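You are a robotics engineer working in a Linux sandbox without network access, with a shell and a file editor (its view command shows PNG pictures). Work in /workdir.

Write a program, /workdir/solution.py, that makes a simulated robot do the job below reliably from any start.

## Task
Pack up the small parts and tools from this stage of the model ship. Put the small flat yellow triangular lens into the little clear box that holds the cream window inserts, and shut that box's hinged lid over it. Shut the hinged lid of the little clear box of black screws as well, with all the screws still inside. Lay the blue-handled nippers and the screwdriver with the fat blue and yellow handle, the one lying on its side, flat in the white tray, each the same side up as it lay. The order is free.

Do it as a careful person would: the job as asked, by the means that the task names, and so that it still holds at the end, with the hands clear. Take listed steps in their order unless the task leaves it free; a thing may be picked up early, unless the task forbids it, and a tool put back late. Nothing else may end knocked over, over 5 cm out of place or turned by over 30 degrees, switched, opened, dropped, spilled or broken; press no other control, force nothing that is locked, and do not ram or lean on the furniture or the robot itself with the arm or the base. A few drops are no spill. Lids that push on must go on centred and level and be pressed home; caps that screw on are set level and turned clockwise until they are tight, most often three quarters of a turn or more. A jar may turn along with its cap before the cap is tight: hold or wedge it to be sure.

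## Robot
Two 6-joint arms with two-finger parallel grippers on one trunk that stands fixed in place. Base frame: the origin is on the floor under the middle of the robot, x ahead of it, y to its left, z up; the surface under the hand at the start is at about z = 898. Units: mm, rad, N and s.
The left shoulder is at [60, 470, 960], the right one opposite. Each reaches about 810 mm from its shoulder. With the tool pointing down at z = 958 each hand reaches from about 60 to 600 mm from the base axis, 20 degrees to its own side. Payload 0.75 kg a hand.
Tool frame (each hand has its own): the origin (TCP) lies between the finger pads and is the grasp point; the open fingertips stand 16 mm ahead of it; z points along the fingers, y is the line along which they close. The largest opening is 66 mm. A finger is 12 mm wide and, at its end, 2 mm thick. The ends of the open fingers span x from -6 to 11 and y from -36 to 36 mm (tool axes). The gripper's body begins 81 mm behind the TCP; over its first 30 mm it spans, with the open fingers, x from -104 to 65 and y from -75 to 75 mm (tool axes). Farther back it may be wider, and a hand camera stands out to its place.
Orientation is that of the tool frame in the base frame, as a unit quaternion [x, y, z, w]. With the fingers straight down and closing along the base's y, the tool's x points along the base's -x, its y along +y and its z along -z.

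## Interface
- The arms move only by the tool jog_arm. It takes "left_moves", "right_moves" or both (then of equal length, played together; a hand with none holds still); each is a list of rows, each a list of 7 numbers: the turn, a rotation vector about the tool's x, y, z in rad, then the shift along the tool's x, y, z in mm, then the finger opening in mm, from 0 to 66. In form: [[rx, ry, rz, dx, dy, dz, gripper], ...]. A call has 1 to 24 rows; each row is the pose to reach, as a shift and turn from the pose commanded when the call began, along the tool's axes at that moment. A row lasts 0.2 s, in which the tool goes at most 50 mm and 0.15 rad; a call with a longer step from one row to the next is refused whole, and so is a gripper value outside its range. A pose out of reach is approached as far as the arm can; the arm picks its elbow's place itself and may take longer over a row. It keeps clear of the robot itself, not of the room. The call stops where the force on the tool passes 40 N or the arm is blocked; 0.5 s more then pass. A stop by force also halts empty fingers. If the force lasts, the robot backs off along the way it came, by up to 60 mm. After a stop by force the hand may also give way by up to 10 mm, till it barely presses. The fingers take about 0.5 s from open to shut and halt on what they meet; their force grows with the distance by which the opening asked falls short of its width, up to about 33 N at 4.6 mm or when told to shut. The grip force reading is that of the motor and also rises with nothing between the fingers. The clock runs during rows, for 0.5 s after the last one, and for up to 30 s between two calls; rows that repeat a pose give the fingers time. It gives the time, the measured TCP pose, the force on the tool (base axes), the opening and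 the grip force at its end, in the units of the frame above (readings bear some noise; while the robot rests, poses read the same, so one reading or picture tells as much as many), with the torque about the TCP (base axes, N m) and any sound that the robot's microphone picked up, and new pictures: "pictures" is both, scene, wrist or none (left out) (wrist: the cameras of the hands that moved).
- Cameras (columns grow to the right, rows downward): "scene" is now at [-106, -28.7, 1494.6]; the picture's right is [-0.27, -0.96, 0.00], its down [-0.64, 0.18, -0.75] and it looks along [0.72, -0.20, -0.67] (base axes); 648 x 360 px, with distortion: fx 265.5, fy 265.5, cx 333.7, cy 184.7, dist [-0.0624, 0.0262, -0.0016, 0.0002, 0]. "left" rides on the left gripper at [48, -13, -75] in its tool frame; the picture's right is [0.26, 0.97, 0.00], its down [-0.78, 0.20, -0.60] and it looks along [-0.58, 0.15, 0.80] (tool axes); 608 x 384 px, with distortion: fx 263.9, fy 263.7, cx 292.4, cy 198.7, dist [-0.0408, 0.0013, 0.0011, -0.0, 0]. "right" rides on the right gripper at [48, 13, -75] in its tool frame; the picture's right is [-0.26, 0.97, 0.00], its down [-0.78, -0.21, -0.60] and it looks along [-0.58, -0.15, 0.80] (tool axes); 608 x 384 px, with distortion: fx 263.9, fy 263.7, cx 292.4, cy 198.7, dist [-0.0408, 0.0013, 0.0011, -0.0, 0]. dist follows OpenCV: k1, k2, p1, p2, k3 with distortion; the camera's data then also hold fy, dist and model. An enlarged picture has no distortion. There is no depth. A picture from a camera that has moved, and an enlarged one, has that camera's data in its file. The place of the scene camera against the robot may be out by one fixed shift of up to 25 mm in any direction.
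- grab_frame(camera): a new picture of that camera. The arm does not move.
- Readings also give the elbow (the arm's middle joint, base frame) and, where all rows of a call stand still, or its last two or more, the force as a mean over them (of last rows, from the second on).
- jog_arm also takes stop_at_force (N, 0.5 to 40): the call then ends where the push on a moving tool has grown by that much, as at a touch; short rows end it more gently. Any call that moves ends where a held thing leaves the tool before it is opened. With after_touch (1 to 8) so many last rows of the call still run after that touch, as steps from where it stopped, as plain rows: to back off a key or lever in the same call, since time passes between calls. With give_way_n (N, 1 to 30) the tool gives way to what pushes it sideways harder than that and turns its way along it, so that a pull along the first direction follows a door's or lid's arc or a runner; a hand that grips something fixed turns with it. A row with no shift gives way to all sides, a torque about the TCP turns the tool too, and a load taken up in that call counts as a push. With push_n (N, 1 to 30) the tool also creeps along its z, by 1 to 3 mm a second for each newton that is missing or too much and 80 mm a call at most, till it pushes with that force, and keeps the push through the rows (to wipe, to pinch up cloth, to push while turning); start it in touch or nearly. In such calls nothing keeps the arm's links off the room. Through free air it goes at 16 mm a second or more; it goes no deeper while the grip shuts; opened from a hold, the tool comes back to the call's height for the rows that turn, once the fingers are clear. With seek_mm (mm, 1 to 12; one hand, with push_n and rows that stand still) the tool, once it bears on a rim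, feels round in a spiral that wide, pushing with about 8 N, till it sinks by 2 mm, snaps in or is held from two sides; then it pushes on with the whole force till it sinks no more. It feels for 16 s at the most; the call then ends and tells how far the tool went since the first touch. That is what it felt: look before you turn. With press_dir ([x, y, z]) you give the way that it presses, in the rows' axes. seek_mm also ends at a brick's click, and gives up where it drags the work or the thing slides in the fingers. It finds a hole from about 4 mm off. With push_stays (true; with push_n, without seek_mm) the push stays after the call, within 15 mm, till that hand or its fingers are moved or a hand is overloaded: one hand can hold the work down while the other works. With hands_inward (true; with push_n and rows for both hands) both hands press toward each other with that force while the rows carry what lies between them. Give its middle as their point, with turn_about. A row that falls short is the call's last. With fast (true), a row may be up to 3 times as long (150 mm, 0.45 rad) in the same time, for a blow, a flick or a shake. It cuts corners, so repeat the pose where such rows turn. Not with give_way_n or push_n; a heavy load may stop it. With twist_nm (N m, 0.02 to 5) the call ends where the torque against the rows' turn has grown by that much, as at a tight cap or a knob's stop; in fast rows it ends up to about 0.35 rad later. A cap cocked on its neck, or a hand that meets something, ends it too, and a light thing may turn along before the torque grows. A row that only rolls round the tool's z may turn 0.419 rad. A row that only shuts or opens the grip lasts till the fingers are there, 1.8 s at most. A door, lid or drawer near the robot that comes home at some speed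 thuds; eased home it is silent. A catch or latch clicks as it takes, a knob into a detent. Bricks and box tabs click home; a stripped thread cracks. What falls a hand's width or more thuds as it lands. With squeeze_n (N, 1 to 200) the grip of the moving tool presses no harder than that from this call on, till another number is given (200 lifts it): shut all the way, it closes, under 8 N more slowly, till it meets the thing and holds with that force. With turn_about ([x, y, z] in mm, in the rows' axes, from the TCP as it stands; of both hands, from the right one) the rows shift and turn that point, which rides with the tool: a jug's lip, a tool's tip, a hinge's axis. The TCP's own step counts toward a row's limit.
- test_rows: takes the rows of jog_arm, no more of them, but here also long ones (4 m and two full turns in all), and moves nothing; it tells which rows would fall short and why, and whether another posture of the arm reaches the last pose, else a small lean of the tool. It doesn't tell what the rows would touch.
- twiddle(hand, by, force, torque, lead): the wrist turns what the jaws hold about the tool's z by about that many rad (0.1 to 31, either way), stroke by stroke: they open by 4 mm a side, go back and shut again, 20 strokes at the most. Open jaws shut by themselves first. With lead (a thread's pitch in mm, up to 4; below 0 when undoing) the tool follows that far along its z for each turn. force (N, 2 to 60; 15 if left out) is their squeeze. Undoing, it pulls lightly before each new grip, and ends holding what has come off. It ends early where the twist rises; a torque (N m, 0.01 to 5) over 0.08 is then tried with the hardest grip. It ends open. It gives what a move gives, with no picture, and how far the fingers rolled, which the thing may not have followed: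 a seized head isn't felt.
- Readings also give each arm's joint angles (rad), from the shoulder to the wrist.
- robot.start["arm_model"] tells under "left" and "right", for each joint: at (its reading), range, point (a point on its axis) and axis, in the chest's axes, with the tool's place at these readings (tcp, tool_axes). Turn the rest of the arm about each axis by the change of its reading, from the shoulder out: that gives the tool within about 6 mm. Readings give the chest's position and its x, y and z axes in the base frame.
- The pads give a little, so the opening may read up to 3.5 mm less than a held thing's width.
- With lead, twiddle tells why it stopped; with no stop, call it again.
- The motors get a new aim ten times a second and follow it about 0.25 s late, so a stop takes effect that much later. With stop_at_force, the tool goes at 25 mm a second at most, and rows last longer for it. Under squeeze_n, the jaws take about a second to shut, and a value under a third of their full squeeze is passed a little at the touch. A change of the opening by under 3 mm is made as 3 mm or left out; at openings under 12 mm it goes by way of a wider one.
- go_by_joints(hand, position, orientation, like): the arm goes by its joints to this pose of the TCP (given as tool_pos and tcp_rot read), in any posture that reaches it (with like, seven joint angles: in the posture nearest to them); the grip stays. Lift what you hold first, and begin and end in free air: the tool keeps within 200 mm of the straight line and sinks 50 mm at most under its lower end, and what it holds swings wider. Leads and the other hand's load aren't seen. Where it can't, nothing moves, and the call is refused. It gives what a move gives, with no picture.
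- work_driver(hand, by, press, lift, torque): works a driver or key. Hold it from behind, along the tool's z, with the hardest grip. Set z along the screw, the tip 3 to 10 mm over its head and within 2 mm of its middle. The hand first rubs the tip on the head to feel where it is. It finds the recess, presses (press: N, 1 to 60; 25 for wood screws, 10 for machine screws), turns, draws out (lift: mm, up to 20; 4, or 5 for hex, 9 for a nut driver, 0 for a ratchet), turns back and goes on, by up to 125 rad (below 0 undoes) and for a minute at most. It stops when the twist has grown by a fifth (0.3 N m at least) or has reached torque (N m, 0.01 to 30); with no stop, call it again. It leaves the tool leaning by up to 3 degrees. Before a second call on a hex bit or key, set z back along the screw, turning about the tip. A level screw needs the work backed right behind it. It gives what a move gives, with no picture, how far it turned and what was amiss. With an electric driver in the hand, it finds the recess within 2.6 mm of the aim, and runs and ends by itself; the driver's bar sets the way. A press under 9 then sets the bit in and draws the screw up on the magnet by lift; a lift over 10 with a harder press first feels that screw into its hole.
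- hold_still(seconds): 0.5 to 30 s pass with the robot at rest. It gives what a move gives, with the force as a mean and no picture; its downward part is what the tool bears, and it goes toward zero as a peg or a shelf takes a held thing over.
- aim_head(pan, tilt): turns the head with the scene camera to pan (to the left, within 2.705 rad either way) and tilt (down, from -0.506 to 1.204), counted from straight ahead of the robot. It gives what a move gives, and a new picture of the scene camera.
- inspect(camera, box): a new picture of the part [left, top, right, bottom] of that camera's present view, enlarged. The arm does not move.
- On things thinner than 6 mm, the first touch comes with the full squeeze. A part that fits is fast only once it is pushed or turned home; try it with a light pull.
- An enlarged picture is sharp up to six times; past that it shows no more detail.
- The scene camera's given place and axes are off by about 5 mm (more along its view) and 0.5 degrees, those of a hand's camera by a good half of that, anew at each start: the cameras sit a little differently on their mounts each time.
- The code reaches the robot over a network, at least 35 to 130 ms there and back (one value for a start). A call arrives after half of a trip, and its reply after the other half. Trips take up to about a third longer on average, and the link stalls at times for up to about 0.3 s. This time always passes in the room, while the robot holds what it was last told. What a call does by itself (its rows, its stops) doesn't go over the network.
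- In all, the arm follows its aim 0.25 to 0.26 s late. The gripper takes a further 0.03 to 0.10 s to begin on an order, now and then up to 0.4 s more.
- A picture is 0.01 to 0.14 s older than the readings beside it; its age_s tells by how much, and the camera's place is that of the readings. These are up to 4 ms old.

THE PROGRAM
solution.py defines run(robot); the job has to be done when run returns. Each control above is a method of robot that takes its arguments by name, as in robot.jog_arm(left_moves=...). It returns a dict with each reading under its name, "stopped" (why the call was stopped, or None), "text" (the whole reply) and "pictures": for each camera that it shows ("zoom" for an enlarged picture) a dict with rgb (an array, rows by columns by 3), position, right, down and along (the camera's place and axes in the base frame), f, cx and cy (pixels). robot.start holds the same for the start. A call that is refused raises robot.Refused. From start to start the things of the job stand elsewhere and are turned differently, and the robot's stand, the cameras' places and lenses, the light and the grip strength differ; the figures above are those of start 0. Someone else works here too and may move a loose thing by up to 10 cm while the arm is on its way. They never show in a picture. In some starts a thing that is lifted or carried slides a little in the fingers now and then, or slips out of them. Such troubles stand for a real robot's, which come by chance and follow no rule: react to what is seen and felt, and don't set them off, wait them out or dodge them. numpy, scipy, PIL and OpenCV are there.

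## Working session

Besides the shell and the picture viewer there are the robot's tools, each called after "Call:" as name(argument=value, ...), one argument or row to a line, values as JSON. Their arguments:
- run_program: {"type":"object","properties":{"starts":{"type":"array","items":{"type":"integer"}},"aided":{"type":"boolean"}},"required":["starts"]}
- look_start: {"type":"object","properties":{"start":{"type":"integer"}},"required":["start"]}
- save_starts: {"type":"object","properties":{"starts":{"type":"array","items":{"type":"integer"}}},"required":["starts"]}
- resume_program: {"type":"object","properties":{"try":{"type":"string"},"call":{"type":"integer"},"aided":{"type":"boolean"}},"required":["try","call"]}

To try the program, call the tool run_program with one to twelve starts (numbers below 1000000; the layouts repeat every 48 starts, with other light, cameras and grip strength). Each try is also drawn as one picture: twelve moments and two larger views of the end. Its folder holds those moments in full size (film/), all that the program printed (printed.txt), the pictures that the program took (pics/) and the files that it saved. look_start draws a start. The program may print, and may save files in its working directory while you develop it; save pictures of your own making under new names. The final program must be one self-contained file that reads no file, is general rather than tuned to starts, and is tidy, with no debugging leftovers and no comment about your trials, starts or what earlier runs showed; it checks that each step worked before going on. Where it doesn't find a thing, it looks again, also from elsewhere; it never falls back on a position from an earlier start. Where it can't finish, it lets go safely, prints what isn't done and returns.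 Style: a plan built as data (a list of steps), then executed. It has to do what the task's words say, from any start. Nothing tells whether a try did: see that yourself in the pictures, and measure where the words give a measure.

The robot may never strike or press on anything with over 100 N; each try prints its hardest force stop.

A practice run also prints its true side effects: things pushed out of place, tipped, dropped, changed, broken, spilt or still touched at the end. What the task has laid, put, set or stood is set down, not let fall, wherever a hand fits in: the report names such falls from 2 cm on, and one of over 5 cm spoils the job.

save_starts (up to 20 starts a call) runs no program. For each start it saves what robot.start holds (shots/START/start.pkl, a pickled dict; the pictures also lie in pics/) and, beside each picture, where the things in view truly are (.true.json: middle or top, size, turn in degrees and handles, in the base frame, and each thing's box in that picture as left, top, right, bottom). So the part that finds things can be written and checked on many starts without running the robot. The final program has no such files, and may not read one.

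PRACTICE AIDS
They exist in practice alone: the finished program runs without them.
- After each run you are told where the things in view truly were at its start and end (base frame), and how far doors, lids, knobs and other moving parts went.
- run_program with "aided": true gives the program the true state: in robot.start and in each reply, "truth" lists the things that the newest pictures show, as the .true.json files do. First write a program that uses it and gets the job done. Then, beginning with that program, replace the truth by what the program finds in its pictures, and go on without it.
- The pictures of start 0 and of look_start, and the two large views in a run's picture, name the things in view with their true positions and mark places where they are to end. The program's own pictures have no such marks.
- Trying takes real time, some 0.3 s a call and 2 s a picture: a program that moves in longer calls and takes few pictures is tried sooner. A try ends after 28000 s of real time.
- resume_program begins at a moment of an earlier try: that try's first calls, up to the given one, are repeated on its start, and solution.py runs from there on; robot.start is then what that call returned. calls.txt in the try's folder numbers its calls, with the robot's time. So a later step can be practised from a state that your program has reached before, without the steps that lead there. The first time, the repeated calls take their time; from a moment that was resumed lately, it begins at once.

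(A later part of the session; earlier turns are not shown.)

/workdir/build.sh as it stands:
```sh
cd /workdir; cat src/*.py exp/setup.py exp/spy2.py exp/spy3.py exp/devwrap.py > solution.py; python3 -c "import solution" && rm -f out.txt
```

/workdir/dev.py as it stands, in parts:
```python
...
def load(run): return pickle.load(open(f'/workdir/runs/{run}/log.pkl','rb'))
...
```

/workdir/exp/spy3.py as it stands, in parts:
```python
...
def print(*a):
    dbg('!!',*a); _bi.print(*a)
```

```bash
cd /workdir && cat src/e_shapes.py src/f_see.py src/i_lids.py
```

```text
# ---------------------------------------------------------------- shapes of the things, in their own frames

def along(corners, step):
    """Points on the line through the corners."""
    corners = np.asarray(corners, float)
    pieces = [np.linspace(a, b, int(np.linalg.norm(b - a) / step) + 1, endpoint=False)
              for a, b in zip(corners, corners[1:])]
    return np.vstack(pieces + [corners[-1:]])


def loop(half_x, half_y, radius, z):
    """A closed, level rectangle with round corners."""
    points = [(sx * (half_x - radius) + radius * np.cos(a), sy * (half_y - radius) + radius * np.sin(a), z)
              for k, (sx, sy) in enumerate(((1, 1), (-1, 1), (-1, -1), (1, -1)))
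              for a in (k + np.linspace(0, 1, 4)) * np.pi / 2]
    return np.array(points + points[:1])


def plate(half_x, half_y, z, step=4.0):
    xs, ys = (np.linspace(-half, half, int(2 * half / step) + 2) for half in (half_x, half_y))
    return np.array([(x, y, z) for x in xs for y in ys])


def rod(stations, height, side=1.0):
    """Rings about a level line; a station is (x, y, radius)."""
    stations, angles = np.asarray(stations, float), np.linspace(0, 2 * np.pi, 16, endpoint=False)
    rings = []
    for (x, y, radius), (dx, dy) in zip(stations, np.gradient(stations[:, :2], axis=0)):
        across = np.array([-dy, dx, 0]) / np.hypot(dx, dy)
        rings.append([x, y, height] + radius * (np.outer(np.cos(angles), across) + np.outer(np.sin(angles), UP)))
    return np.vstack(rings) * [1, side, 1]


class Shape:
    """parts: (layer, points) that pictures show, each a convex body or, for "rim", a thin light line.
    skin: points all over its surface. level: the height at which it is sought from above."""

    def __init__(self, parts, skin, level, period=2 * np.pi):
        self.parts, self.skin, self.level, self.period = parts, np.vstack(skin), level, period


LENS_CORNERS = np.array([[-9.9, -5.7, 0], [12.3, -5.7, 0], [-2.4, 11.3, 0]])
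DRIVER_HANDLE = [(-62.5, 0, 8.5), (-57, 0, 11), (-50, 0, 12.2), (-23, 0, 12.2), (-8.5, 0, 10)]
DRIVER_COLLAR = [(-8.5, 0, 10), (0, 0, 10), (13, 0, 5.5)]
NIPPER_HANDLE = [(x, y, 3.5) for x, y in ((17.7, 8.8), (40, 21), (60, 32.4), (70, 36.6), (80, 39.3), (108.3, 44.2))]
NIPPER_HEAD = [(-23, 3, 2), (-14, 4, 4), (0, 2, 4.5), (16, 8, 3.5)]
TRAY_FLOOR, INSERTS, SHUT_LID = 3.5, 7.0, 21.5      # heights of the floor of the tray, the inserts and a shut box


def lens_shape(face=1):
    body = np.vstack([LENS_CORNERS, LENS_CORNERS + 2 * UP]) * [face, 1, 1]
    return Shape([("yellow", body)], [along(body[[0, 1, 2, 0, 3, 4, 5, 3]], 2)], 1.0)


def driver_shape():
    shaft = [(13, 0, 1.4), (62.5, 0, 1.4)]
    return Shape([("blue", rod(DRIVER_HANDLE, 12.2)), ("yellow", rod(DRIVER_COLLAR, 12.2))],
                 [rod(along(part, 3), 12.2) for part in (DRIVER_HANDLE, DRIVER_COLLAR, shaft)], 12.0)


def nippers_shape():
    """The origin is under the rivet, x runs between the handles."""
    rods = [rod(NIPPER_HANDLE, 4.3, side) for side in (1, -1)]
    return Shape([("blue", points[16 * k:16 * k + 32]) for points in rods for k in range(len(NIPPER_HANDLE) - 1)],
                 [rod(along(part, 3), 4.3, side) for part in (NIPPER_HANDLE, NIPPER_HEAD) for side in (1, -1)], 4.5)


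def tray_shape():
    body = np.vstack([loop(79.5, 59.5, 10, 20), loop(79, 59, 10, 4), loop(77, 57, 8, 1)])
    walls = [along(loop(half, half - 20, 9, z), 3) for half, z in
             ((80, 20), (77.5, 20), (77.5, 16), (77.5, 12), (77, 8), (80, 14), (80, 8), (79, 3))]
    return Shape([("light", body)], walls, 12.0, np.pi)


class Case:
    """A clear box, its hinge on its +y side; a lid's frame has the hinge as its x axis and the free edge at -y."""

    LID = 5.5                                       # how thick a lid is

    def __init__(self, half, height, bead):
        self.half, self.height, self.bead = half, height, bead      # bead: where in a lid its light line runs
        self.reach = 2 * half + 2                   # from the hinge to the free edge
        self.rim = loop(half, half, 4.5, height - 0.5)
        self.lid_rim = loop(half, half, 4.5, bead) - [0, half + 1.5, 0]
        self.free_edge = np.vstack([plate(half, 1.5, z) for z in (-1.5, self.LID + 1.5)]) - [0, self.reach, 0]

    def lid(self, angle):
        return Pose([0, self.half + 1.5, self.height], turn([-angle, 0, 0]))

    def lid_shape(self, angle):
        free_sides = self.lid(angle)(self.lid_rim[7:])
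        return Shape([("rim", free_sides)], [free_sides], self.height)

    def shape(self, angle=None):
        outer = self.half + 0.5
        skin = [along(loop(outer, outer, 4.5, z), 3) for z in np.linspace(1, self.height, 5)]
        if angle is None:
            return Shape([("rim", self.rim)], skin, self.height, np.pi / 2)
        skin += [self.lid(angle)(plate(outer, outer, z) - [0, self.half + 1.5, 0]) for z in (0, self.LID)]
        return Shape([("rim", self.rim), ("rim", self.lid(angle)(self.lid_rim))], skin, self.height)


FINGER = ((16, -1, 8.7, 1.7), (-22, -24, 13, 19), (-31, -29, 22, 24), (-44, -36, 25, 29), (-75, -30, 22, 29))
TIP = np.array([3.8, 0.0, 16.0])            # midway between the fingertips, in the tool's frame


def finger_sections(opening, side):
    """FINGER lists, along the tool's z, the least and greatest x of a finger and its thickness."""
    return np.array([[(x, side * (opening / 2 + y), z) for x, y in ((low, 0), (high, 0), (high, thick), (low, thick))]
                     for z, low, high, thick in FINGER])


@functools.lru_cache(None)
def hand_skin(opening):
    """Points on the fingers, the gripper's body and the camera, in the tool's frame."""
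    skin = [plate(85, 76, -81, 12) + [-20, 0, 0], plate(10, 22, -72, 5) + [54, 0, 0]]
    for side in (1, -1):
        corners = finger_sections(opening, side).reshape(len(FINGER), 12)
        for ring in along(corners, 6).reshape(-1, 4, 3):
            skin.append(along(ring[[0, 1, 2, 3, 0]], 3 if ring[0, 2] > -10 else 6))
    return np.vstack(skin)


# ---------------------------------------------------------------- finding things in pictures

LEVELS = {"yellow": 0.5, "blue": 0.25, "light": 0.62}       # from where on a pixel counts as such
EDGES = {"yellow": (0.12, 0.38), "blue": (0.14, 0.19), "light": (0.1, 0.17), "rim": (0.07, 0.3)}    # least step, value
ON_BENCH = np.array([10, 10, 0, 0, 0, 0.2])                 # how far a fit may shift and turn a thing
PROPPED = np.array([10, 10, 2, 0.2, 0.2, 0.2])


def from_above(views, layer, grid, height):
    """A top view of one layer, from 0 to 1, put together from all the views."""
    total, count = np.zeros(grid.shape, np.float32), np.zeros(grid.shape, np.float32)
    points = grid.points(height)
    for view in views:
        if layer == "rim":
            light = view.layers["light"]
            size = int(np.clip(2 * view.f[0] / (view.pose.p[2] - BENCH), 2, 12))
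            ridges = cv2.morphologyEx(light, cv2.MORPH_TOPHAT, np.ones((2 * size + 1,) * 2, np.uint8))
            image = blur(np.clip((ridges - 0.08) / 0.2, 0, 1), size / 3)
        else:
            image = blur((view.layers[layer] > LEVELS[layer]).astype(np.float32), 1.0)
        seen = view.sees(points)
        total += view.sample(image, points) * seen
        count += seen
    return total / np.maximum(count, 1)


def stencil(shape, layer, yaw, step, half):
    """What the shape adds to a top view: positive on it, negative around it."""
    on, near = np.zeros((2, 2 * half + 1, 2 * half + 1), np.uint8)
    for kind, points in shape.parts:
        cells = np.round(16 * ((points @ about("z", yaw).T)[:, 1::-1] / step + half)).astype(np.int32)
        if kind == "rim":
            cv2.polylines(on, [cells], True, 255, 1, cv2.LINE_AA, 4)
        else:
            cv2.fillConvexPoly(on if kind == layer else near, cv2.convexHull(cells), 255, cv2.LINE_8, 4)
    beside = grow(on, int(11 / step)) & ~grow(on | near, int(3 / step))
    return (on / on.sum() - beside / beside.sum()).astype(np.float32)


def candidates(shape, views, low, high, count):
    """The poses within a rectangle of the bench at which the shape fits best, seen from above."""
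    size = max(np.linalg.norm(points[:, :2], axis=1).max() for _, points in shape.parts)
    step = 1.0 if size < 20 else 1.5 if size < 50 else 2.5
    half = int((size + 12) / step)
    grid = Grid(np.subtract(low, half * step), np.add(high, (half + 2) * step), step)
    tops = {layer: from_above(views, layer, grid, shape.level) for layer in {layer for layer, _ in shape.parts}}
    yaws = np.linspace(0, shape.period, int(shape.period * min(size, 60) / 1.5 / step), endpoint=False)
    best, best_yaw = -np.inf, 0.0
    for yaw in yaws:
        score = sum(cv2.matchTemplate(top, stencil(shape, layer, yaw, step, half), cv2.TM_CCORR)
                    for layer, top in tops.items()) / len(tops)
        best, best_yaw = np.maximum(best, score), np.where(score > best, yaw, best_yaw)
    peaks = np.argwhere((best == ndimage.maximum_filter(best, 7)) & (best > 0.08))
    peaks = sorted(map(tuple, peaks), key=lambda cell: -best[cell])[:count]
    return [lying(*grid.xy(np.add(cell, half)), best_yaw[cell]) for cell in peaks]


def outline(shape, pose, view):
    """For each layer, the points of the shape that make its outline in the view, and their normals there."""
    found = {}
    hulls = [(layer, points if layer == "rim" else points[cv2.convexHull(
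        view.project(pose(points)).astype(np.float32), returnPoints=False)[:, 0]]) for layer, points in shape.parts]
    for layer, corners in hulls:
        line = along(corners if layer == "rim" else np.vstack([corners, corners[:1]]), 2.0)
        points, ends = (line[1:] + line[:-1]) / 2, view.project(pose(line))
        normals = np.diff(ends, axis=0)[:, ::-1] * [1, -1]
        normals /= np.linalg.norm(normals, axis=1, keepdims=True) + 1e-9
        lengths = np.linalg.norm(np.diff(line, axis=0), axis=1)
        keep = np.diff(np.floor(np.r_[0, np.cumsum(lengths)] / 1.5)) > 0
        for other_layer, other in hulls:
            if "rim" not in (layer, other_layer) and other is not corners:
                hull = view.project(pose(other)).astype(np.float32)
                beyond = view.project(pose(points)) + 1.5 * normals
                keep &= [cv2.pointPolygonTest(hull, tuple(pixel), False) < 0 for pixel in beyond]
        found.setdefault(layer, []).append(np.c_[points, normals][keep])
    return {layer: np.vstack(rows) for layer, rows in found.items()}


def edges(shape, pose, view, search):
    """Seeks the outline across itself, so many mm to either side. Gives the points in sight, their normals,
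    the pixels at which they were found (nan if not) and the pixels per mm."""
    rows = []
    for layer, marks in outline(shape, pose, view).items():
        marks = marks[view.sees(pose(marks[:, :3]))] if len(marks) else marks
        if not len(marks):
            continue
        world, normals = pose(marks[:, :3]), marks[:, 3:]
        scale = view.f[0] / ((world - view.pose.p) @ view.pose.R[:, 2])[:, None]
        offsets = np.linspace(-search, search, 41) * scale
        pixels = view.project(world)

        least_step, least_inside = EDGES[layer]
        image = view.layers["light" if layer == "rim" else layer]

        def profile(shift):
            uv = (pixels[:, None] + (offsets + shift)[..., None] * normals[:, None]).astype(np.float32)
            return cv2.remap(image, uv[..., 0], uv[..., 1], cv2.INTER_LINEAR, borderMode=cv2.BORDER_REPLICATE)
        if layer == "rim":
            gap = np.maximum(1.6 * scale, 2.2)
            response = (profile(0) - np.maximum(profile(-gap), profile(gap))) * (profile(0) > least_inside)
        else:
            gap = np.maximum(0.6 * scale, 1.3)
            response = (profile(-gap) - profile(gap)) * (profile(-2 * gap) > least_inside)
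        top = (response * np.exp(-0.7 * np.linspace(-1, 1, 41) ** 2)).argmax(1)
        each = np.arange(len(top))
        places = pixels + offsets[each, top][:, None] * normals
        places[(response[each, top] < least_step) | (top % 40 == 0)] = np.nan
        rows.append(np.c_[marks, places, scale])
    rows = np.vstack(rows) if rows else np.zeros((0, 8))
    return rows[:, :3], rows[:, 3:5], rows[:, 5:7], rows[:, 7]


def misses(pose, view, seen):
    """How far (mm) each point of the outline lies from the edge that was found for it."""
    points, normals, places, scale = seen
    return ((view.project(pose(points)) - places) * normals).sum(1) / scale


def support(shape, pose, views):
    """The share of the outline in sight that the views bear out, less if little of it is in sight."""
    gaps = np.concatenate([misses(pose, view, edges(shape, pose, view, 2.5)) for view in views] + [[]])
    return np.sum(np.exp(-np.nan_to_num(gaps, nan=9.0) ** 2 / 2.0)) / max(len(gaps), 22)


def share(views, layer, points, broad=3):
    """The share of the points in sight that lie in patches of that layer, so many mm broad at least."""
    hits = []
    for view in views:
        size = int(broad * view.f[0] / np.linalg.norm(points[0] - view.pose.p)) | 1
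        patches = cv2.morphologyEx((view.layers[layer] > LEVELS[layer]).astype(np.float32), cv2.MORPH_OPEN,
                                   np.ones((size, size), np.uint8))
        hits.extend(view.sample(patches, points)[view.sees(points)])
    return np.mean(hits) if hits else 0.0


def fit(shape, pose, views, freedom=ON_BENCH, searches=(6.0, 3.5, 2.0, 1.5), pivot=Pose()):
    """Moves the pose till the outline lies on the edges, by about the freedom along and about the axes
    of the pivot, a frame in the shape."""
    free = np.flatnonzero(freedom)
    x = np.zeros(len(free))

    def moved(x):
        return pose @ pivot @ Pose().nudged(np.eye(6)[:, free] @ (x * freedom[free])) @ pivot.inv()
    for search in searches:
        seen = [edges(shape, moved(x), view, search) for view in views]

        def gaps(x):
            return np.nan_to_num(np.concatenate([misses(moved(x), *pair) for pair in zip(views, seen)]))
        for _ in range(3):
            now = gaps(x)
            slopes = np.array([(gaps(x + d) - now) / 1e-3 for d in 1e-3 * np.eye(len(x))]).T
            weights = 1 / (1 + (now / (0.35 * search)) ** 2) ** 2
            x = x - np.linalg.solve(slopes.T * weights @ slopes + np.eye(len(x)), slopes.T * weights @ now + x)
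    return moved(x)


# ---------------------------------------------------------------- shutting a lid

def behind_lid(box, axes, angle, inset=12.0, gap=0.0):
    """The pose at which the shut fingers are that gap from the back of the lid, so far in from its free edge."""
    case, lid = box.case, box.pose @ box.case.lid(angle)
    pose = tips_at(lid([0, inset - case.reach, 0]), axes)
    hand = (lid.inv() @ pose)(hand_skin(0))
    over = (np.abs(hand[:, 0]) < case.half + 2) & (hand[:, 1] > -case.reach - 2) & (hand[:, 1] < 0)
    return pose.shifted(lid.R[:, 2] * (case.LID + gap - hand[over, 2].min()))


def plan_push(cell, box):
    """The arm and the tool's axes for it, best with the camera over the box."""
    def poses(axes):
        start = behind_lid(box, axes, box.angle, gap=12)
        return [hover(start), start, behind_lid(box, axes, box.angle / 2), behind_lid(box, axes, 0.0, 7)]

    def further(choice):
        arm, axes = choice
        return arm.strain(poses(axes)) + crowding(min(room(pose, 0, obstacles) for pose in poses(axes)))
    obstacles = cell.obstacles(box)
    options = [(np.degrees(abs(lean)) + 10 + 10 * axes[:, 0] @ box.pose.R[:, 1], (arm, axes))
               for arm, lean, closing in itertools.product(cell.arms, LEANS, CLOSINGS)
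               for axes in [tool_axes(closing, lean)]
               if arm.strain([tips_at(box.pose([0, 0, 25]), axes)]) < np.inf]
    cost, choice = cheapest(options, further)
    if not choice:
        raise Trouble(f"no hand gets at the lid of the {box.name}")
    return choice


def shut_lid(cell, box):
    """Pushes the lid over from behind, along its arc, and presses its free edge till it clicks."""
    arm, axes = plan_push(cell, box)
    cell.bring(arm, hover(behind_lid(box, axes, 0.0, 30)))
    cell.glance(arm, box)
    arm.heard, arm.opening = "", 0.0
    if box.angle > 0:
        arm.go([hover(behind_lid(box, axes, box.angle, gap=12))], speed=100)
        arm.grip(0.0)
        arm.go([behind_lid(box, axes, box.angle, gap=12)], speed=60, within=2.5)
        cell.glance(arm, box)
        for part in np.array_split(np.linspace(box.angle, 0.15, 14), 3):
            if arm.follow([behind_lid(box, axes, angle) for angle in part], speed=30):
                raise Trouble(f"the lid of the {box.name} didn't give way")
            box.angle = part[-1]
            if box.angle > 0.3:
                cell.glance(arm, box, near=10)
    else:
        arm.grip(0.0)
    home = behind_lid(box, axes, 0.0, 7)
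    arm.go([home.shifted(9 * UP)], speed=40, within=2)
    drift = np.zeros(3)
    for depth in [*range(-3, 11, 2), *range(11, 45, 3)]:
        clicked = "click" in arm.heard
        if arm.follow([home.shifted(-depth * UP - drift)], speed=25) or (clicked and depth > 0):
            break
        astray = (arm.tool.p - home.p) * [1, 1, 0]
        if np.linalg.norm(astray) > 9:
            break
        drift += 0.5 * astray
    box.angle, box.clicked = 0.0, "click" in arm.heard
    cell.rise(arm)
    if not box.clicked:
        raise Trouble(f"the lid of the {box.name} didn't click")


def is_shut(box):
    return box.clicked and box.angle == 0
```

```bash
cd /workdir && ls runs | tail -30; ls runs/017_start9 2>/dev/null || ls runs/*017* | head -30; cat rep.py; cat t23.py; cat exp/setup.py exp/spy2.py exp/spy3.py exp/devwrap.py; cat build_drop.sh; cat exp/drop*.py 2>/dev/null
```

```text
012_start0
012_start1
012_start20
012_start3
012_start33
012_start8
013_start11
013_start14
013_start15
013_start2
013_start21
013_start22
013_start25
013_start28
013_start29
013_start4
013_start5
013_start7
014_start10
014_start19
014_start6
014_start9
015_start29
016_start29
017_start12
017_start13
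017_start16
017_start19
017_start6
017_start9
calls.txt
film
film.png
log.pkl
out.txt
pics
printed.txt
solution.py
import sys,glob,re
for run in sorted(glob.glob(f'runs/{sys.argv[1]}_start*'),key=lambda r:int(r.split('start')[1])):
    print('####',run[5:])
    for l in open(run+'/out.txt').read().splitlines():
        k=l.split()[0] if l.split() else ''
        if k=='strip' or l.startswith('== survey') and l.endswith('[]') or k=='plan' or k=='push' or k=='lid' and len(sys.argv)<3: continue
        if k in('glance','find'):
            m=re.search(r' (\d\.\d\d) .* d \[(.*?)\]',l)
            if m and 'TILT' not in l and float(m[1])>0.68 and max(abs(float(x)) for x in m[2].split())<5: continue
        if k=='held':
            m=re.search(r' (\d\.\d\d) .* d \[(.*?)\].*droop (\d+)',l)
            if float(m[1])>0.75 and max(abs(float(x)) for x in m[2].split())<2.5 and int(m[3])<11: continue
        if k=='touch' and max(abs(float(x)) for x in l[l.index('[')+1:-1].split())<1.6: continue
        if k=='release': l=' rel '+l.split('low')[1]
        print(l[:150].replace(' roll 0 ',' ').replace('d [0. 0.] 0.0','').replace('take ','T',k=='take'),end='\n' if k not in('take','release') else ' ; ')
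    print()
# last hand view and last scene view of the tray, per run
from dev import *
ims=[]
for run in sorted(glob.glob(f'runs/{sys.argv[1]}_start*'),key=lambda r:int(r.split('start')[1])):
    V=views(run[5:]); Z=[v for v in V if v.tag[0]=='z']; last=int(Z[-1].tag[1:])
    Z=[v for v in Z if int(v.tag[1:])>max(int(v.tag[1:]) for v in V if v.tag[0]=='h')]
    for v in Z[:int(sys.argv[2]) if len(sys.argv)>2 else 2]:
        im=cv2.resize(bgr(v),(480,int(480*v.size[1]/v.size[0])),interpolation=cv2.INTER_AREA); cv2.putText(im,run[5:],(3,15),0,0.5,(0,255,255)); ims.append(im)
mont(ims,"v/a.png",3 if len(sys.argv)>2 else 4,1)
def keepcal(c): _LOG.append(('cal',dict(errors=[a.errors for a in c.arms],fix=(c.fix.p,c.fix.R)),{}))
def keep(a,v,tag):
    T=a.tool
    _LOG.append(('view',dict(tag=tag,h=a.name,rgb=v.rgb,clear=v.clear,f=v.f,c=v.centre,dist=v.dist,p=v.pose.p,R=v.pose.R,tp=T.p,tR=T.R,w=a.width,errors=a.errors),{}))
def _wrap():
    look,zoom,survey,cal,find,go=Cell.look,Cell.zoom,Cell.survey,Cell.calibrate,Thing.find,Arm.go
    def l(s,a):
        v=look(s,a); keep(a,v,'h%d'%s.robot.n); return v
    def z(s,p):
        v=zoom(s,p)
        if hasattr(s,'bench'): keep(s.arms[0],v,'z%d'%s.robot.n)
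        return v
    def su(s):
        survey(s); dbg('== survey',s.robot.n,'missing',[t.name for t in s.missing])
        if abs(s.driver.rolled)>0.12: dbg(' ROLLED %.0f'%np.degrees(s.driver.rolled))
    def c(s):
        cal(s); keepcal(s); dbg('strip',s.strip-s.tray.pose.p[0])
    def f(s,views,floor,near=None,glance=False):
        p=s.pose; r=find(s,views,floor,near,glance)
        d=p.to(s.pose) if p else np.zeros(6)
        if glance or not r or not p or np.abs(d[:2]).max()>1.5 or s.score<0.7:
            dbg(' glance' if glance else ' find',s.name[-8:],near,'%.2f'%s.score,s.pose and (s.pose.p-[0,0,BENCH]).round(1),s.pose and round(np.degrees(s.pose.yaw)),'d',d[:2].round(1),round(np.degrees(d[5]),1),'lid %d'%np.degrees(s.angle) if getattr(s,'angle',None) is not None else '','TILT %.0f'%np.degrees(np.arccos(s.pose.R[2,2])) if s.pose and not s.level else '','' if s.grippable else 'BLOB')
        return r
    Cell.look,Cell.zoom,Cell.survey,Cell.calibrate,Thing.find=l,z,su,c,f
_wrap()
def _wrap3():
    global take,release,plan_pick,plan_push
    ex,tk,rl,pp,sd,pu=Load.examine,take,release,plan_pick,Arm.set_down,plan_push
    def e(s,c):
        b=s.gripped; v=ex(s,c); d=b.inv()@s.seen; g=s.grasp.point
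        _LOG.append(('held',dict(tag='h%d'%c.robot.n,name=s.thing.name,p=(s.arm.tool@s.seen).p,R=(s.arm.tool@s.seen).R),{}))
        dbg(' held',c.robot.n,'%.2f'%s.score,'w',s.arm.width,'d',(s.seen(g)-b(g)).round(1),np.degrees(rotvec(s.seen.R@b.R.T)).round(1),'droop %.0f'%np.degrees(np.linalg.norm(s.hold.to(s.seen)[3:])))
        return v
    def t(c,th,pk):
        dbg('take',c.robot.n,th.name,pk.arm.name,'lean %.0f'%np.degrees(pk.lean),'roll %.0f flip %.0f'%(np.degrees(pk.roll),pk.flip),pk.grasp.point.round(0)); tk(c,th,pk)
    def r(c):
        l=c.load; P=l.arm.tool@l.hold; dbg('release',c.robot.n,(P.p-[0,0,BENCH]).round(1),'low %.1f'%(P(l.thing.shape.skin)[:,2].min()-BENCH)); rl(c)
    def p(c,th,pl):
        t0=__import__('time').process_time(); x=pp(c,th,pl); dbg(' plan',th.name,'%.0f'%x[0],'%.1fs'%(__import__('time').process_time()-t0)); return x
    def s_(s,pose,*a,**k):
        g=sd(s,pose,*a,**k); dbg(' touch',pose.to(s.tool)[:3].round(1)); return g
    def u(c,b):
        x=pu(c,b); dbg('push',c.robot.n,b.name,x[0].name,'lean %.0f'%np.degrees(np.arccos(-x[1][2,2]))); return x
    global shut_lid,shove
    sh=shove
    def shove(c,t): dbg('SHOVE',c.robot.n,t.name); sh(c,t)
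    sl=shut_lid
    def shut_lid(c,b):
        n0=len(_LOG)
        try: sl(c,b)
        finally:
            J=[r for n,k,r in _LOG[n0:] if n=='jog_arm']; h=c.working.name if c.working else 'left'
            dbg(' lid',[(round(r[h+'_tool_pos'][2]),round(r[h+'_force'][2]),r.get('heard') or '') for r in J[-9:-1]])
    Load.examine,take,release,plan_pick,Arm.set_down,plan_push=e,t,r,p,s_,u
_wrap3()
def print(*a):
    dbg('!!',*a); _bi.print(*a)


# ---- development only
import pickle as _pk, builtins as _bi, traceback as _tb
_LOG=[]; _OUT=open('out.txt','w')
def dbg(*a):
    _bi.print(*a,file=_OUT); _OUT.flush()
class _Spy:
    def __init__(s,robot):
        for h in ('left','right'):
            if h not in robot.start['pictures']: robot.start['pictures'][h]=robot.grab_frame(camera=h)['pictures'][h]
        s._r=robot; s.start=robot.start; s.Refused=robot.Refused; s.n=0; _LOG.append(('start',{},dict(robot.start)))
    def __getattr__(s,name):
        f=getattr(s._r,name)
        def g(**k):
            r=f(**k); s.n+=1; _LOG.append((name,k,r)); return r
        return g
_run=run
def run(robot):
    np.set_printoptions(precision=2,suppress=True,linewidth=190)
    try: _run(_Spy(robot))
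    except Exception: dbg(_tb.format_exc()); print(_tb.format_exc()[-600:])
    finally: _pk.dump(_LOG,open('log.pkl','wb'))
cd /workdir; (cat src/*.py exp/setup.py exp/spy2.py exp/spy3.py; echo "DROPS=$1"; cat exp/drop.py exp/devwrap.py) > solution.py; python3 -c "import solution" && rm -f out.txt
def _wrap4():
    go,cal=Arm.go,Cell.calibrate
    st=dict(cell=None,done=collections.Counter())
    def c(s):
        st['cell']=s; cal(s); st['rng']=np.random.default_rng(int(abs(s.tray.pose.p[0])*1000))
    def g(s,poses,speed=150.,within=None):
        l=st['cell'].load
        if l and within==4 and st['done'][l.thing.name]<DROPS.get(l.thing.name,0):
            st['done'][l.thing.name]+=1
            k=int(st['rng'].integers(0,len(poses)))
            if k: s.follow(poses[:k],speed)
            s.opening=s.width+8; s.follow(poses[k:k+2],speed); p=s.tool(l.skin).mean(0); s.grip(0.)
            dbg('DROP',st['cell'].robot.n,l.thing.name,k,len(poses),(p-[0,0,BENCH]).round(),s.reply.get('heard'))
            raise Trouble('DROP')
        return go(s,poses,speed,within)
    Arm.go,Cell.calibrate=g,c
_wrap4()
```

```bash
cd /workdir && cat src/c_arm.py src/d_cal.py
```

```text
# ---------------------------------------------------------------- the arms

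class Trouble(Exception):
    """A step did not go as it should."""


class Awkward(Trouble):
    """A thing can't be gripped as it lies."""


def tool_axes(closing, lean=0.0, roll=0.0):
    """Fingers down, closing along the heading; leaning them moves their tips away from the camera's side."""
    return turn(UP * (closing - np.pi / 2)) @ turn([roll, 0, 0]) @ turn([0, np.pi - lean, 0])


def about(axis, angle):
    c, s = np.cos(angle), np.sin(angle)
    return np.array([[c, 0, s], [0, 1, 0], [-s, 0, c]] if axis == "y" else [[c, -s, 0], [s, c, 0], [0, 0, 1]])


class Arm:
    """Joints: turn, shoulder (from upright), elbow (from straight), forearm roll, wrist, spin.
    Its errors are joint offsets (6), sag (3), a shift of its foot (3) and the camera's seat (6)."""

    LIMITS = np.array([[-2.9, 2.9], [-1.0, 1.39], [0.45, 2.8], [-1.5, 1.5], [0.35, 2.12], [-2.9, 2.9]])
    DOUBT = np.r_[0.04, 0.01, 0.01, 0.08, 0.05, 0.06, [0.006] * 3, 10, 10, 4, [2.5] * 3, [0.004] * 3]
    DRIFT = np.r_[[0.0004] * 6, [0] * 3, [0.15] * 3, [0] * 6]

    def __init__(self, robot, name):
        self.robot, self.name, self.side = robot, name, 1 if name == "left" else -1
        model = robot.start["arm_model"][name]
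        joints = np.array([model["point"][i] for i in (1, 3, 5)] + [model["tcp"]])
        self.shoulder = joints[0] + robot.start["chest position"]
        self.links = np.linalg.norm(np.diff(joints, axis=0), axis=1)
        self.errors, self.cov = np.zeros(18), np.diag(self.DOUBT ** 2)
        self.opening, self.heard = 66.0, ""
        self.read(robot.start)
        self.mount = self.forward(self.q).inv() @ View(robot.start["pictures"][name]).pose
        self.command = self.q
        self.going = np.zeros(6)

    # -- kinematics

    def forward(self, q):
        base = about("z", q[0])
        upper, fore = base @ about("y", q[1]), base @ about("y", q[1] + q[2])
        hand = fore @ about("z", q[3]) @ about("y", q[4]) @ about("z", q[5])
        return Pose(self.shoulder + self.links @ [upper[:, 2], fore[:, 2], hand[:, 2]], hand)

    def inverse(self, pose):
        upper, fore, hand = self.links
        x, y, z = pose.p - hand * pose.R[:, 2] - self.shoulder
        out, bearing = np.hypot(x, y), np.arctan2(y, x)
        elbow = np.arccos(np.clip((out ** 2 + z ** 2 - upper ** 2 - fore ** 2) / (2 * upper * fore), -1, 1))
        shoulder = np.arctan2(out, z) - np.arctan2(fore * np.sin(elbow), upper + fore * np.cos(elbow))
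        W = (about("z", bearing) @ about("y", shoulder + elbow)).T @ pose.R
        return np.array([bearing, shoulder, elbow, np.arctan2(W[1, 2], W[0, 2]),
                         np.arccos(np.clip(W[2, 2], -1, 1)), np.arctan2(W[2, 1], -W[2, 0])])

    @staticmethod
    def offsets(q, errors):
        lever = np.sin([q[1], q[1] + q[2], q[1] + q[2] + q[4]])
        sag = errors[6:9] * [lever @ [0.55, 0.35, 0.1], lever @ [0, 0.75, 0.25], lever[2]]
        return errors[:6] + [0, sag[0], sag[1], 0, sag[2], 0]

    def tool_at(self, q, errors=None):
        errors = self.errors if errors is None else errors
        return self.forward(q + self.offsets(q, errors)).shifted(errors[9:12])

    def camera_at(self, q, errors=None):
        errors = self.errors if errors is None else errors
        return self.tool_at(q, errors) @ self.mount.nudged(errors[12:])

    def joints_for(self, pose):
        """The readings at which the tool truly has this pose."""
        q = self.inverse(pose.shifted(-self.errors[9:12]))
        return q - self.offsets(q - self.errors[:6], self.errors)

    def margins(self, q):
        return np.minimum(q - self.LIMITS[:, 0], self.LIMITS[:, 1] - q)

    def strain(self, poses):
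        """How awkward the poses are; a stretched arm is coarse and takes its own friction for a push."""
        q = np.array([self.joints_for(pose) for pose in poses])
        margins = self.margins(q).min(0)
        if margins.min() < 0 or np.abs(np.diff(q[:, 5])).max(initial=0) > 4:
            return np.inf
        return 200 * np.sum(np.maximum([0.3, 0.2, 0.45, 0.3, 0.25, 0.3] - margins, 0) ** 2)

    @property
    def tool(self):
        return self.tool_at(self.q)

    # -- readings

    def read(self, reply):
        self.reply = reply
        axes = Rotation.from_quat(reply[self.name + "_tcp_rot"]).as_matrix()
        self.q = self.inverse(Pose(reply[self.name + "_tool_pos"], axes))
        self.width = reply[self.name + "_gripper_width"]
        self.force = np.array(reply[self.name + "_force"])
        self.heard += str(reply.get("heard", ""))

    def learn(self, camera, cov):
        """Kalman update of the errors from one true pose of the camera."""
        self.cov = self.cov + np.diag(self.DRIFT ** 2)
        guess = self.camera_at(self.q)
        H = np.array([guess.to(self.camera_at(self.q, self.errors + d)) / 1e-4 for d in 1e-4 * np.eye(18)]).T
        S = H @ self.cov @ H.T + 9 * cov + np.diag([0.1] * 3 + [0.0007] * 3) ** 2
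        gain = self.cov @ H.T @ np.linalg.inv(S)
        self.errors = self.errors + gain @ guess.to(camera)
        self.cov = (np.eye(18) - gain @ H) @ self.cov

    # -- motion

    def send(self, commands, **options):
        """Plays joint commands, one a row; tells why it was stopped, if it was."""
        for first in range(0, len(commands), 20):
            part, back = commands[first:first + 20], self.forward(self.command).inv()
            steps = [back @ self.forward(q) for q in part]
            rows = [[*map(float, rotvec(s.R)), *map(float, s.p), float(self.opening)] for s in steps]
            self.read(self.robot.jog_arm(**{self.name + "_moves": rows}, **options))
            self.command = part[-1]
            if self.reply["stopped"]:
                self.command, self.going = self.q, np.zeros(6)
                return self.reply["stopped"]
        return None

    @staticmethod
    def lag(q, going):
        """How far each joint stays behind its command, by weight and friction, going that way."""
        load = np.sin([q[1], q[1] + q[2], q[1] + q[2] + q[4]]) @ [0.55, 0.35, 0.1]
        weight = np.array([0, -0.004 - 0.028 * load, -0.007, 0, 0, 0])
        friction = np.array([0.003, 0.008 + 0.017 * load, 0.008, 0.003, 0.0045, 0.0035])
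        return weight + going * friction

    def follow(self, poses, speed=150.0, **options):
        """Moves the tool through the poses along straight lines, leading each joint by its friction."""
        track, last = [], self.q
        for pose in poses:
            start, goal = self.tool_at(last), self.joints_for(pose)
            if self.margins(goal).min() < -0.15:
                raise Trouble(f"the {self.name} arm doesn't reach {np.round(pose.p)}")
            swing = np.abs(goal - last) @ [1, 0, 0, 1, 0, 1] + abs((goal - last) @ [0, 1, 1, 0, 1, 0])
            count = int(np.ceil(max(np.linalg.norm(pose.p - start.p) / min(0.2 * speed, 32), swing / 0.1, 1)))
            for t in np.arange(1, count + 1) / count:
                between = self.tool_at(last + t * (goal - last))
                q = self.joints_for(Pose(start.p + t * (pose.p - start.p), between.R))
                track.append(q if q[2] > 0.2 else last + t * (goal - last))
            last = goal
        commands, at = [], self.q
        for q in track:
            moves = np.abs(q - at) > 0.0007
            self.going = np.where(moves, np.sign(q - at), self.going)
            at = np.where(moves, q, at)
            commands.append(q + self.lag(q, self.going))
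        return self.send(self.spaced(commands), **options)

    def spaced(self, commands):
        """The commands, with more between them where a step is too long for one row."""
        rows, last = [], self.command
        for q in commands:
            step = self.forward(last).to(self.forward(q))
            count = int(max(np.linalg.norm(step[:3]) / 42, np.linalg.norm(step[3:]) / 0.125)) + 1
            rows += [last + (q - last) * (k + 1) / count for k in range(count)]
            last = q
        return rows

    def go(self, poses, speed=150.0, within=None):
        """Follows the poses through free air, then trims the joints till the tool is so near the last."""
        stopped = self.follow(poses, speed)
        for attempt in range(7):
            off = self.tool.to(poses[-1])
            if stopped or np.linalg.norm(off[:3]) > 20:
                raise Trouble(f"the {self.name} hand was held up: {stopped or 'it stayed short'}")
            if within is None or np.linalg.norm(off * [1, 1, 0.7, 40, 40, 40]) < within * (1 + attempt / 8):
                return
            miss = self.joints_for(poses[-1]) - self.q
            going = np.sign(miss) * (np.abs(miss) > [0.0007, 0.001, 0.0013, 0.002, 0.002, 0.006])
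            command = np.where(going * self.going > 0, self.command + miss,
                               self.q + miss * np.abs(going) + 0.95 * self.lag(self.q, going))
            self.going = going
            stopped = self.send(self.spaced([command]))

    def set_down(self, pose, bear=True):
        """Lowers the tool to the pose and, to bear, on till it touches; gives how much higher it has stayed."""
        for depth in np.arange(0.5, 5.6, 1.25):
            if self.follow([pose.shifted(-depth * UP)], speed=25):
                raise Trouble(f"the {self.name} hand met something on its way down")
            gap = self.tool.p[2] - pose.p[2]
            if (gap < 0.6 and gap + depth > 1.2) if bear else gap < 1.2:
                break
        return gap

    def rest(self, **options):
        """Lets the joints stand where they are, with no pull on them."""
        self.going = np.zeros(6)
        self.send(self.spaced([self.q + self.lag(self.q, self.going)]), **options)

    def grip(self, opening, **options):
        self.opening = opening
        self.send([self.command] * 3, **options)

    def jump(self, pose):
        """Goes by the joints, through free air; afterwards the command is known exactly."""
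        q = self.joints_for(pose)
        goal = self.forward(q)
        self.read(self.robot.go_by_joints(hand=self.name, position=goal.p.tolist(),
                                          orientation=Rotation.from_matrix(goal.R).as_quat().tolist()))
        self.command, self.going = q, np.zeros(6)

    def view(self, box=None):
        """A picture of the hand's camera, or an enlarged part of it, posed as the arm's model has it."""
        if box is None:
            self.rest()
            self.send([self.command], pictures="wrist")
            view = View(self.reply["pictures"][self.name])
        else:
            view = View(self.robot.inspect(camera=self.name, box=box)["pictures"]["zoom"])
        view.pose = self.camera_at(self.q)
        for side in (1, -1):
            sections = self.tool(finger_sections(self.width, side))
            view.hide(np.concatenate([sections[:-1], sections[1:]], axis=1))
        return view


# ---------------------------------------------------------------- calibration

def parked(arm):
    return Pose([210, 430 * arm.side, 1110], tool_axes(np.pi / 2))


TILES = [(x, y) for x, ys in ((555, (270, 0, -270)), (400, (330, 110, -110, -330)), (260, (230, 0, -230))) for y in ys]


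def sight_bench(arm, bench):
    """Takes the hand over the bench in several postures and locates its camera in each."""
    s, sightings = arm.side, []
    for x, y, z, closing, lean, roll in ((370, 240, 1060, 0, 0, 0), (340, 310, 1025, 1.1, 0, 0),
                                         (400, 190, 1025, -1.3, 0, 0.15), (390, 60, 1030, -0.7, 0.45, 0),
                                         (330, 20, 1020, 0.3, 0, -0.2), (440, 110, 1020, -0.2, 0.1, 0),
                                         (300, 150, 1020, -2.2, 0.1, 0), (380, 270, 1020, 0, 0.3, 0.2)):
        arm.go([Pose([x, y * s, z], tool_axes(np.pi / 2 + s * closing, lean, roll * s))], speed=200)
        view = arm.view()
        found = bench.locate(view, (10, 0.04) if sightings else (20, 0.1))
        if found:
            arm.learn(found[0], found[3] + np.diag([1.0] * 3 + [0.002] * 3) ** 2 / 9)
            sightings.append((arm.q, found[1], found[2]))
    if len(sightings) < 3:
        raise Trouble(f"the {arm.name} hand's camera doesn't recognise the bench")
    return sightings


def calibrate(arms, sightings, scene):
    """Fits the errors of both arms and of the scene camera to all sightings; gives that camera's true pose."""
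    data = []
    for number, arm in enumerate(arms):
        for q, rays, points in sightings[number]:
            pick = np.linspace(0, len(rays) - 1, 40).astype(int)
            data.append((number, q, rays[pick], (points[pick] - scene.p) @ scene.R))
    doubt = np.r_[Arm.DOUBT, Arm.DOUBT, [15.0] * 3, [0.007] * 3]

    def misfit(x):
        errors = x * doubt
        eye = scene.nudged(errors[36:])
        gaps = [hit(arms[n].camera_at(q, errors[18 * n:18 * n + 18]), rays) - hit(eye, seen)
                for n, q, rays, seen in data]
        return np.r_[np.concatenate(gaps)[:, :2].ravel() / 0.8, x / 3]
    fit = least_squares(misfit, np.r_[arms[0].errors, arms[1].errors, np.zeros(6)] / doubt,
                        loss="soft_l1", max_nfev=15)
    for number, arm in enumerate(arms):
        own = np.s_[18 * number:18 * number + 18]
        arm.errors = fit.x[own] * Arm.DOUBT
        arm.cov = 4 * np.linalg.inv(fit.jac[:, own].T @ fit.jac[:, own]) * np.outer(Arm.DOUBT, Arm.DOUBT)
    return scene.nudged(fit.x[36:] * doubt[36:])
```

```bash
cd /workdir && tail -3 runs/017_start9/calls.txt; tail -3 runs/017_start16/calls.txt; python3 - <<'E'
import json,glob
f=sorted(glob.glob('shots/9/**/*scene*.true.json',recursive=True))
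print(f)
for t in json.load(open(f[0])) if isinstance(json.load(open(f[0])),list) else json.load(open(f[0])).get('things',[]):
    if 'screwdriver' in json.dumps(t) or 'nipper' in json.dumps(t): print(t)
E
cat runs/017_start9/out.txt | grep -v "^ plan\|touch" | cut -c1-140 | tail -60
```

```text
564 877.5 s jog_arm
565 877.6 s inspect
566 877.7 s inspect
710 1127.7 s jog_arm
711 1127.9 s inspect
712 1128.1 s inspect
['shots/9/pics/000_scene.true.json']
{'name': 'sprue nippers', 'centre': [510.0, -30.0, 902.0], 'size': [132.0, 56.0, 10.0], 'yaw': -90.0, 'tilt': 2, 'foot_top_z': [896.0, 909.0], 'box': [366, 136, 419, 146]}
{'name': 'cross-head screwdriver', 'centre': [321.0, -70.0, 910.0], 'size': [24.0, 24.0, 125.0], 'yaw': -17.0, 'tilt': 90, 'foot_top_z': [897.0, 922.0], 'box': [389, 180, 413, 222]}
 glance ewdriver 20 0.93 [ 243.4 -180.2    0. ] -92 d [-0.3  0. ] -0.1   
 held 375 0.97 w 22.8 d [ 0.2  0.  -0.1] [-0.  -1.   0.4] droop 1
 held 379 0.96 w 22.8 d [ 0.2  0.1 -0.1] [-0.  -0.9  0.1] droop 1
 held 382 0.95 w 22.8 d [ 0.2  0.1 -0. ] [-0.  -0.8  0.1] droop 1
release 384 [ 250.2 -181.9    4.8] low 0.4
 find ewdriver 25 0.88 [ 265.3 -183.     0. ] -91 d [15.2 -1. ] -0.4   
== survey 392 missing []
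 ROLLED 138
take 392 screwdriver right lean 0 roll 26 flip 3 [-28.   0.  12.]
 glance ewdriver 20 0.92 [ 265.1 -182.     0. ] -91 d [-0.1  1. ] -0.2   
 glance ewdriver 20 0.92 [ 264.8 -181.9    0. ] -91 d [-0.3  0.1] -0.1   
 held 410 0.96 w 24.4 d [-0.4  0.1  0.1] [0.  0.1 0.2] droop 0
 held 414 0.94 w 24.4 d [-0.3  0.2  0.1] [ 0.   0.1 -0.1] droop 0
 held 417 0.94 w 24.4 d [-0.3  0.2  0.2] [ 0.   0.3 -0.2] droop 0
release 419 [ 251.4 -181.9    4.7] low 0.1
 find ewdriver 25 0.87 [ 262.6 -183.3    0. ] -90 d [11.  -1.3] 0.5   
== survey 427 missing []
 ROLLED 138
take 427 screwdriver right lean 0 roll 26 flip 3 [-28.   0.  12.]
 glance ewdriver 20 0.94 [ 262.3 -181.8    0. ] -90 d [-0.2  1.4] -0.1   
 glance ewdriver 20 0.93 [ 262.  -181.7    0. ] -90 d [-0.3  0.1] -0.1   
 held 446 0.95 w 23.7 d [-0.3  0.1  0.1] [-0.   0.1  0. ] droop 0
 held 450 0.94 w 23.7 d [-0.2  0.2  0.1] [ 0.  -0.  -0.2] droop 0
 held 454 0.94 w 23.7 d [-0.2  0.2  0.1] [ 0.   0.2 -0.3] droop 0
release 457 [ 251.4 -181.8    5. ] low 0.5
 find ewdriver 25 0.81 [ 257.8 -182.7    0. ] -89 d [ 6.8 -1.1] 0.6   
== survey 465 missing []
 ROLLED 105
take 465 screwdriver right lean 0 roll 26 flip 3 [-28.   0.  12.]
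 glance ewdriver 20 0.86 [ 257.8 -181.6    0. ] -89 d [0. 1.] -0.2   
 glance ewdriver 20 0.86 [ 257.2 -181.5    0. ] -90 d [-0.6  0.1] -0.2   
 held 483 0.95 w 24.4 d [-1.1  0.2  0.2] [0.  0.6 0.1] droop 0
 held 487 0.94 w 24.4 d [-1.1  0.3  0.2] [ 0.   0.8 -0.2] droop 1
 held 490 0.92 w 24.4 d [-1.1  0.3  0.3] [ 0.   0.9 -0.3] droop 1
release 492 [ 251.  -182.1    5. ] low 0.4
 find ewdriver 25 0.88 [ 262.5 -183.     0. ] -89 d [11.1 -1. ] 1.1   
== survey 500 missing []
 ROLLED 45
take 500 screwdriver right lean 0 roll 22 flip 3 [-28.   0.  12.]
 glance ewdriver 20 0.93 [ 262.1 -181.8    0. ] -89 d [-0.3  1.2] -0.1   
 glance ewdriver 20 0.93 [ 262.  -181.4    0. ] -89 d [-0.1  0.4] 0.0   
 held 516 0.95 w 23.9 d [-0.5  0.1  0.1] [-0.  -0.1  0.4] droop 0
 held 520 0.94 w 23.8 d [-0.4  0.2  0.1] [-0.  -0.   0.1] droop 0
 held 523 0.94 w 23.8 d [-0.4  0.2  0.1] [-0.  -0.   0.1] droop 0
release 525 [ 252.4 -182.2    3.4] low -0.2
 find ewdriver 25 0.82 [ 261.2 -183.4    0. ] -90 d [ 8.7 -1.3] 0.2   
== survey 533 missing []
 ROLLED -9
take 533 screwdriver right lean 0 roll 0 flip 3 [-28.   0.  12.]
 glance ewdriver 20 0.92 [ 260.5 -182.1    0. ] -90 d [-0.7  1.3] -0.3   
 glance ewdriver 20 0.91 [ 260.4 -182.     0. ] -90 d [-0.2  0.1] 0.1   
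 held 548 0.90 w 23.0 d [-0.4 -0.  -0. ] [-0.   0.1  0.1] droop 0
 held 552 0.94 w 23.0 d [-0.2 -0.  -0. ] [-0.  -0.4  0.2] droop 0
 glance nippers 20 0.98 [ 473.2 -163.3    3.5] 179 d [-0.5 -0.4] -0.3   
 held 555 0.93 w 23.0 d [-0.3 -0.1 -0. ] [-0.  -0.3  0.1] droop 0
 glance nippers 20 0.92 [ 473.3 -163.2    3.5] 179 d [0.1 0.1] 0.1   
release 559 [ 425.1 -164.9    3.7] low 3.7
 find ewdriver 25 0.90 [ 427.3 -165.6    3.5] -7 d [ 2.3 -0.5] -0.3   
== survey 566 missing []
 ROLLED -9
```

```bash
cd /workdir && sh build.sh && cp -r src src_017 && grep -c "" solution.py && grep ROLLED runs/017_start16/out.txt | tr '\n' ' '; grep ROLLED runs/017_start12/out.txt | tr '\n' ' '
```

```text
1821
 ROLLED 93  ROLLED 93  ROLLED 99  ROLLED 93  ROLLED 117  ROLLED 117  ROLLED 120  ROLLED 120  ROLLED 60  ROLLED 9  ROLLED 81  ROLLED 51  ROLLED -18  ROLLED -51  ROLLED -66  ROLLED -90 
```

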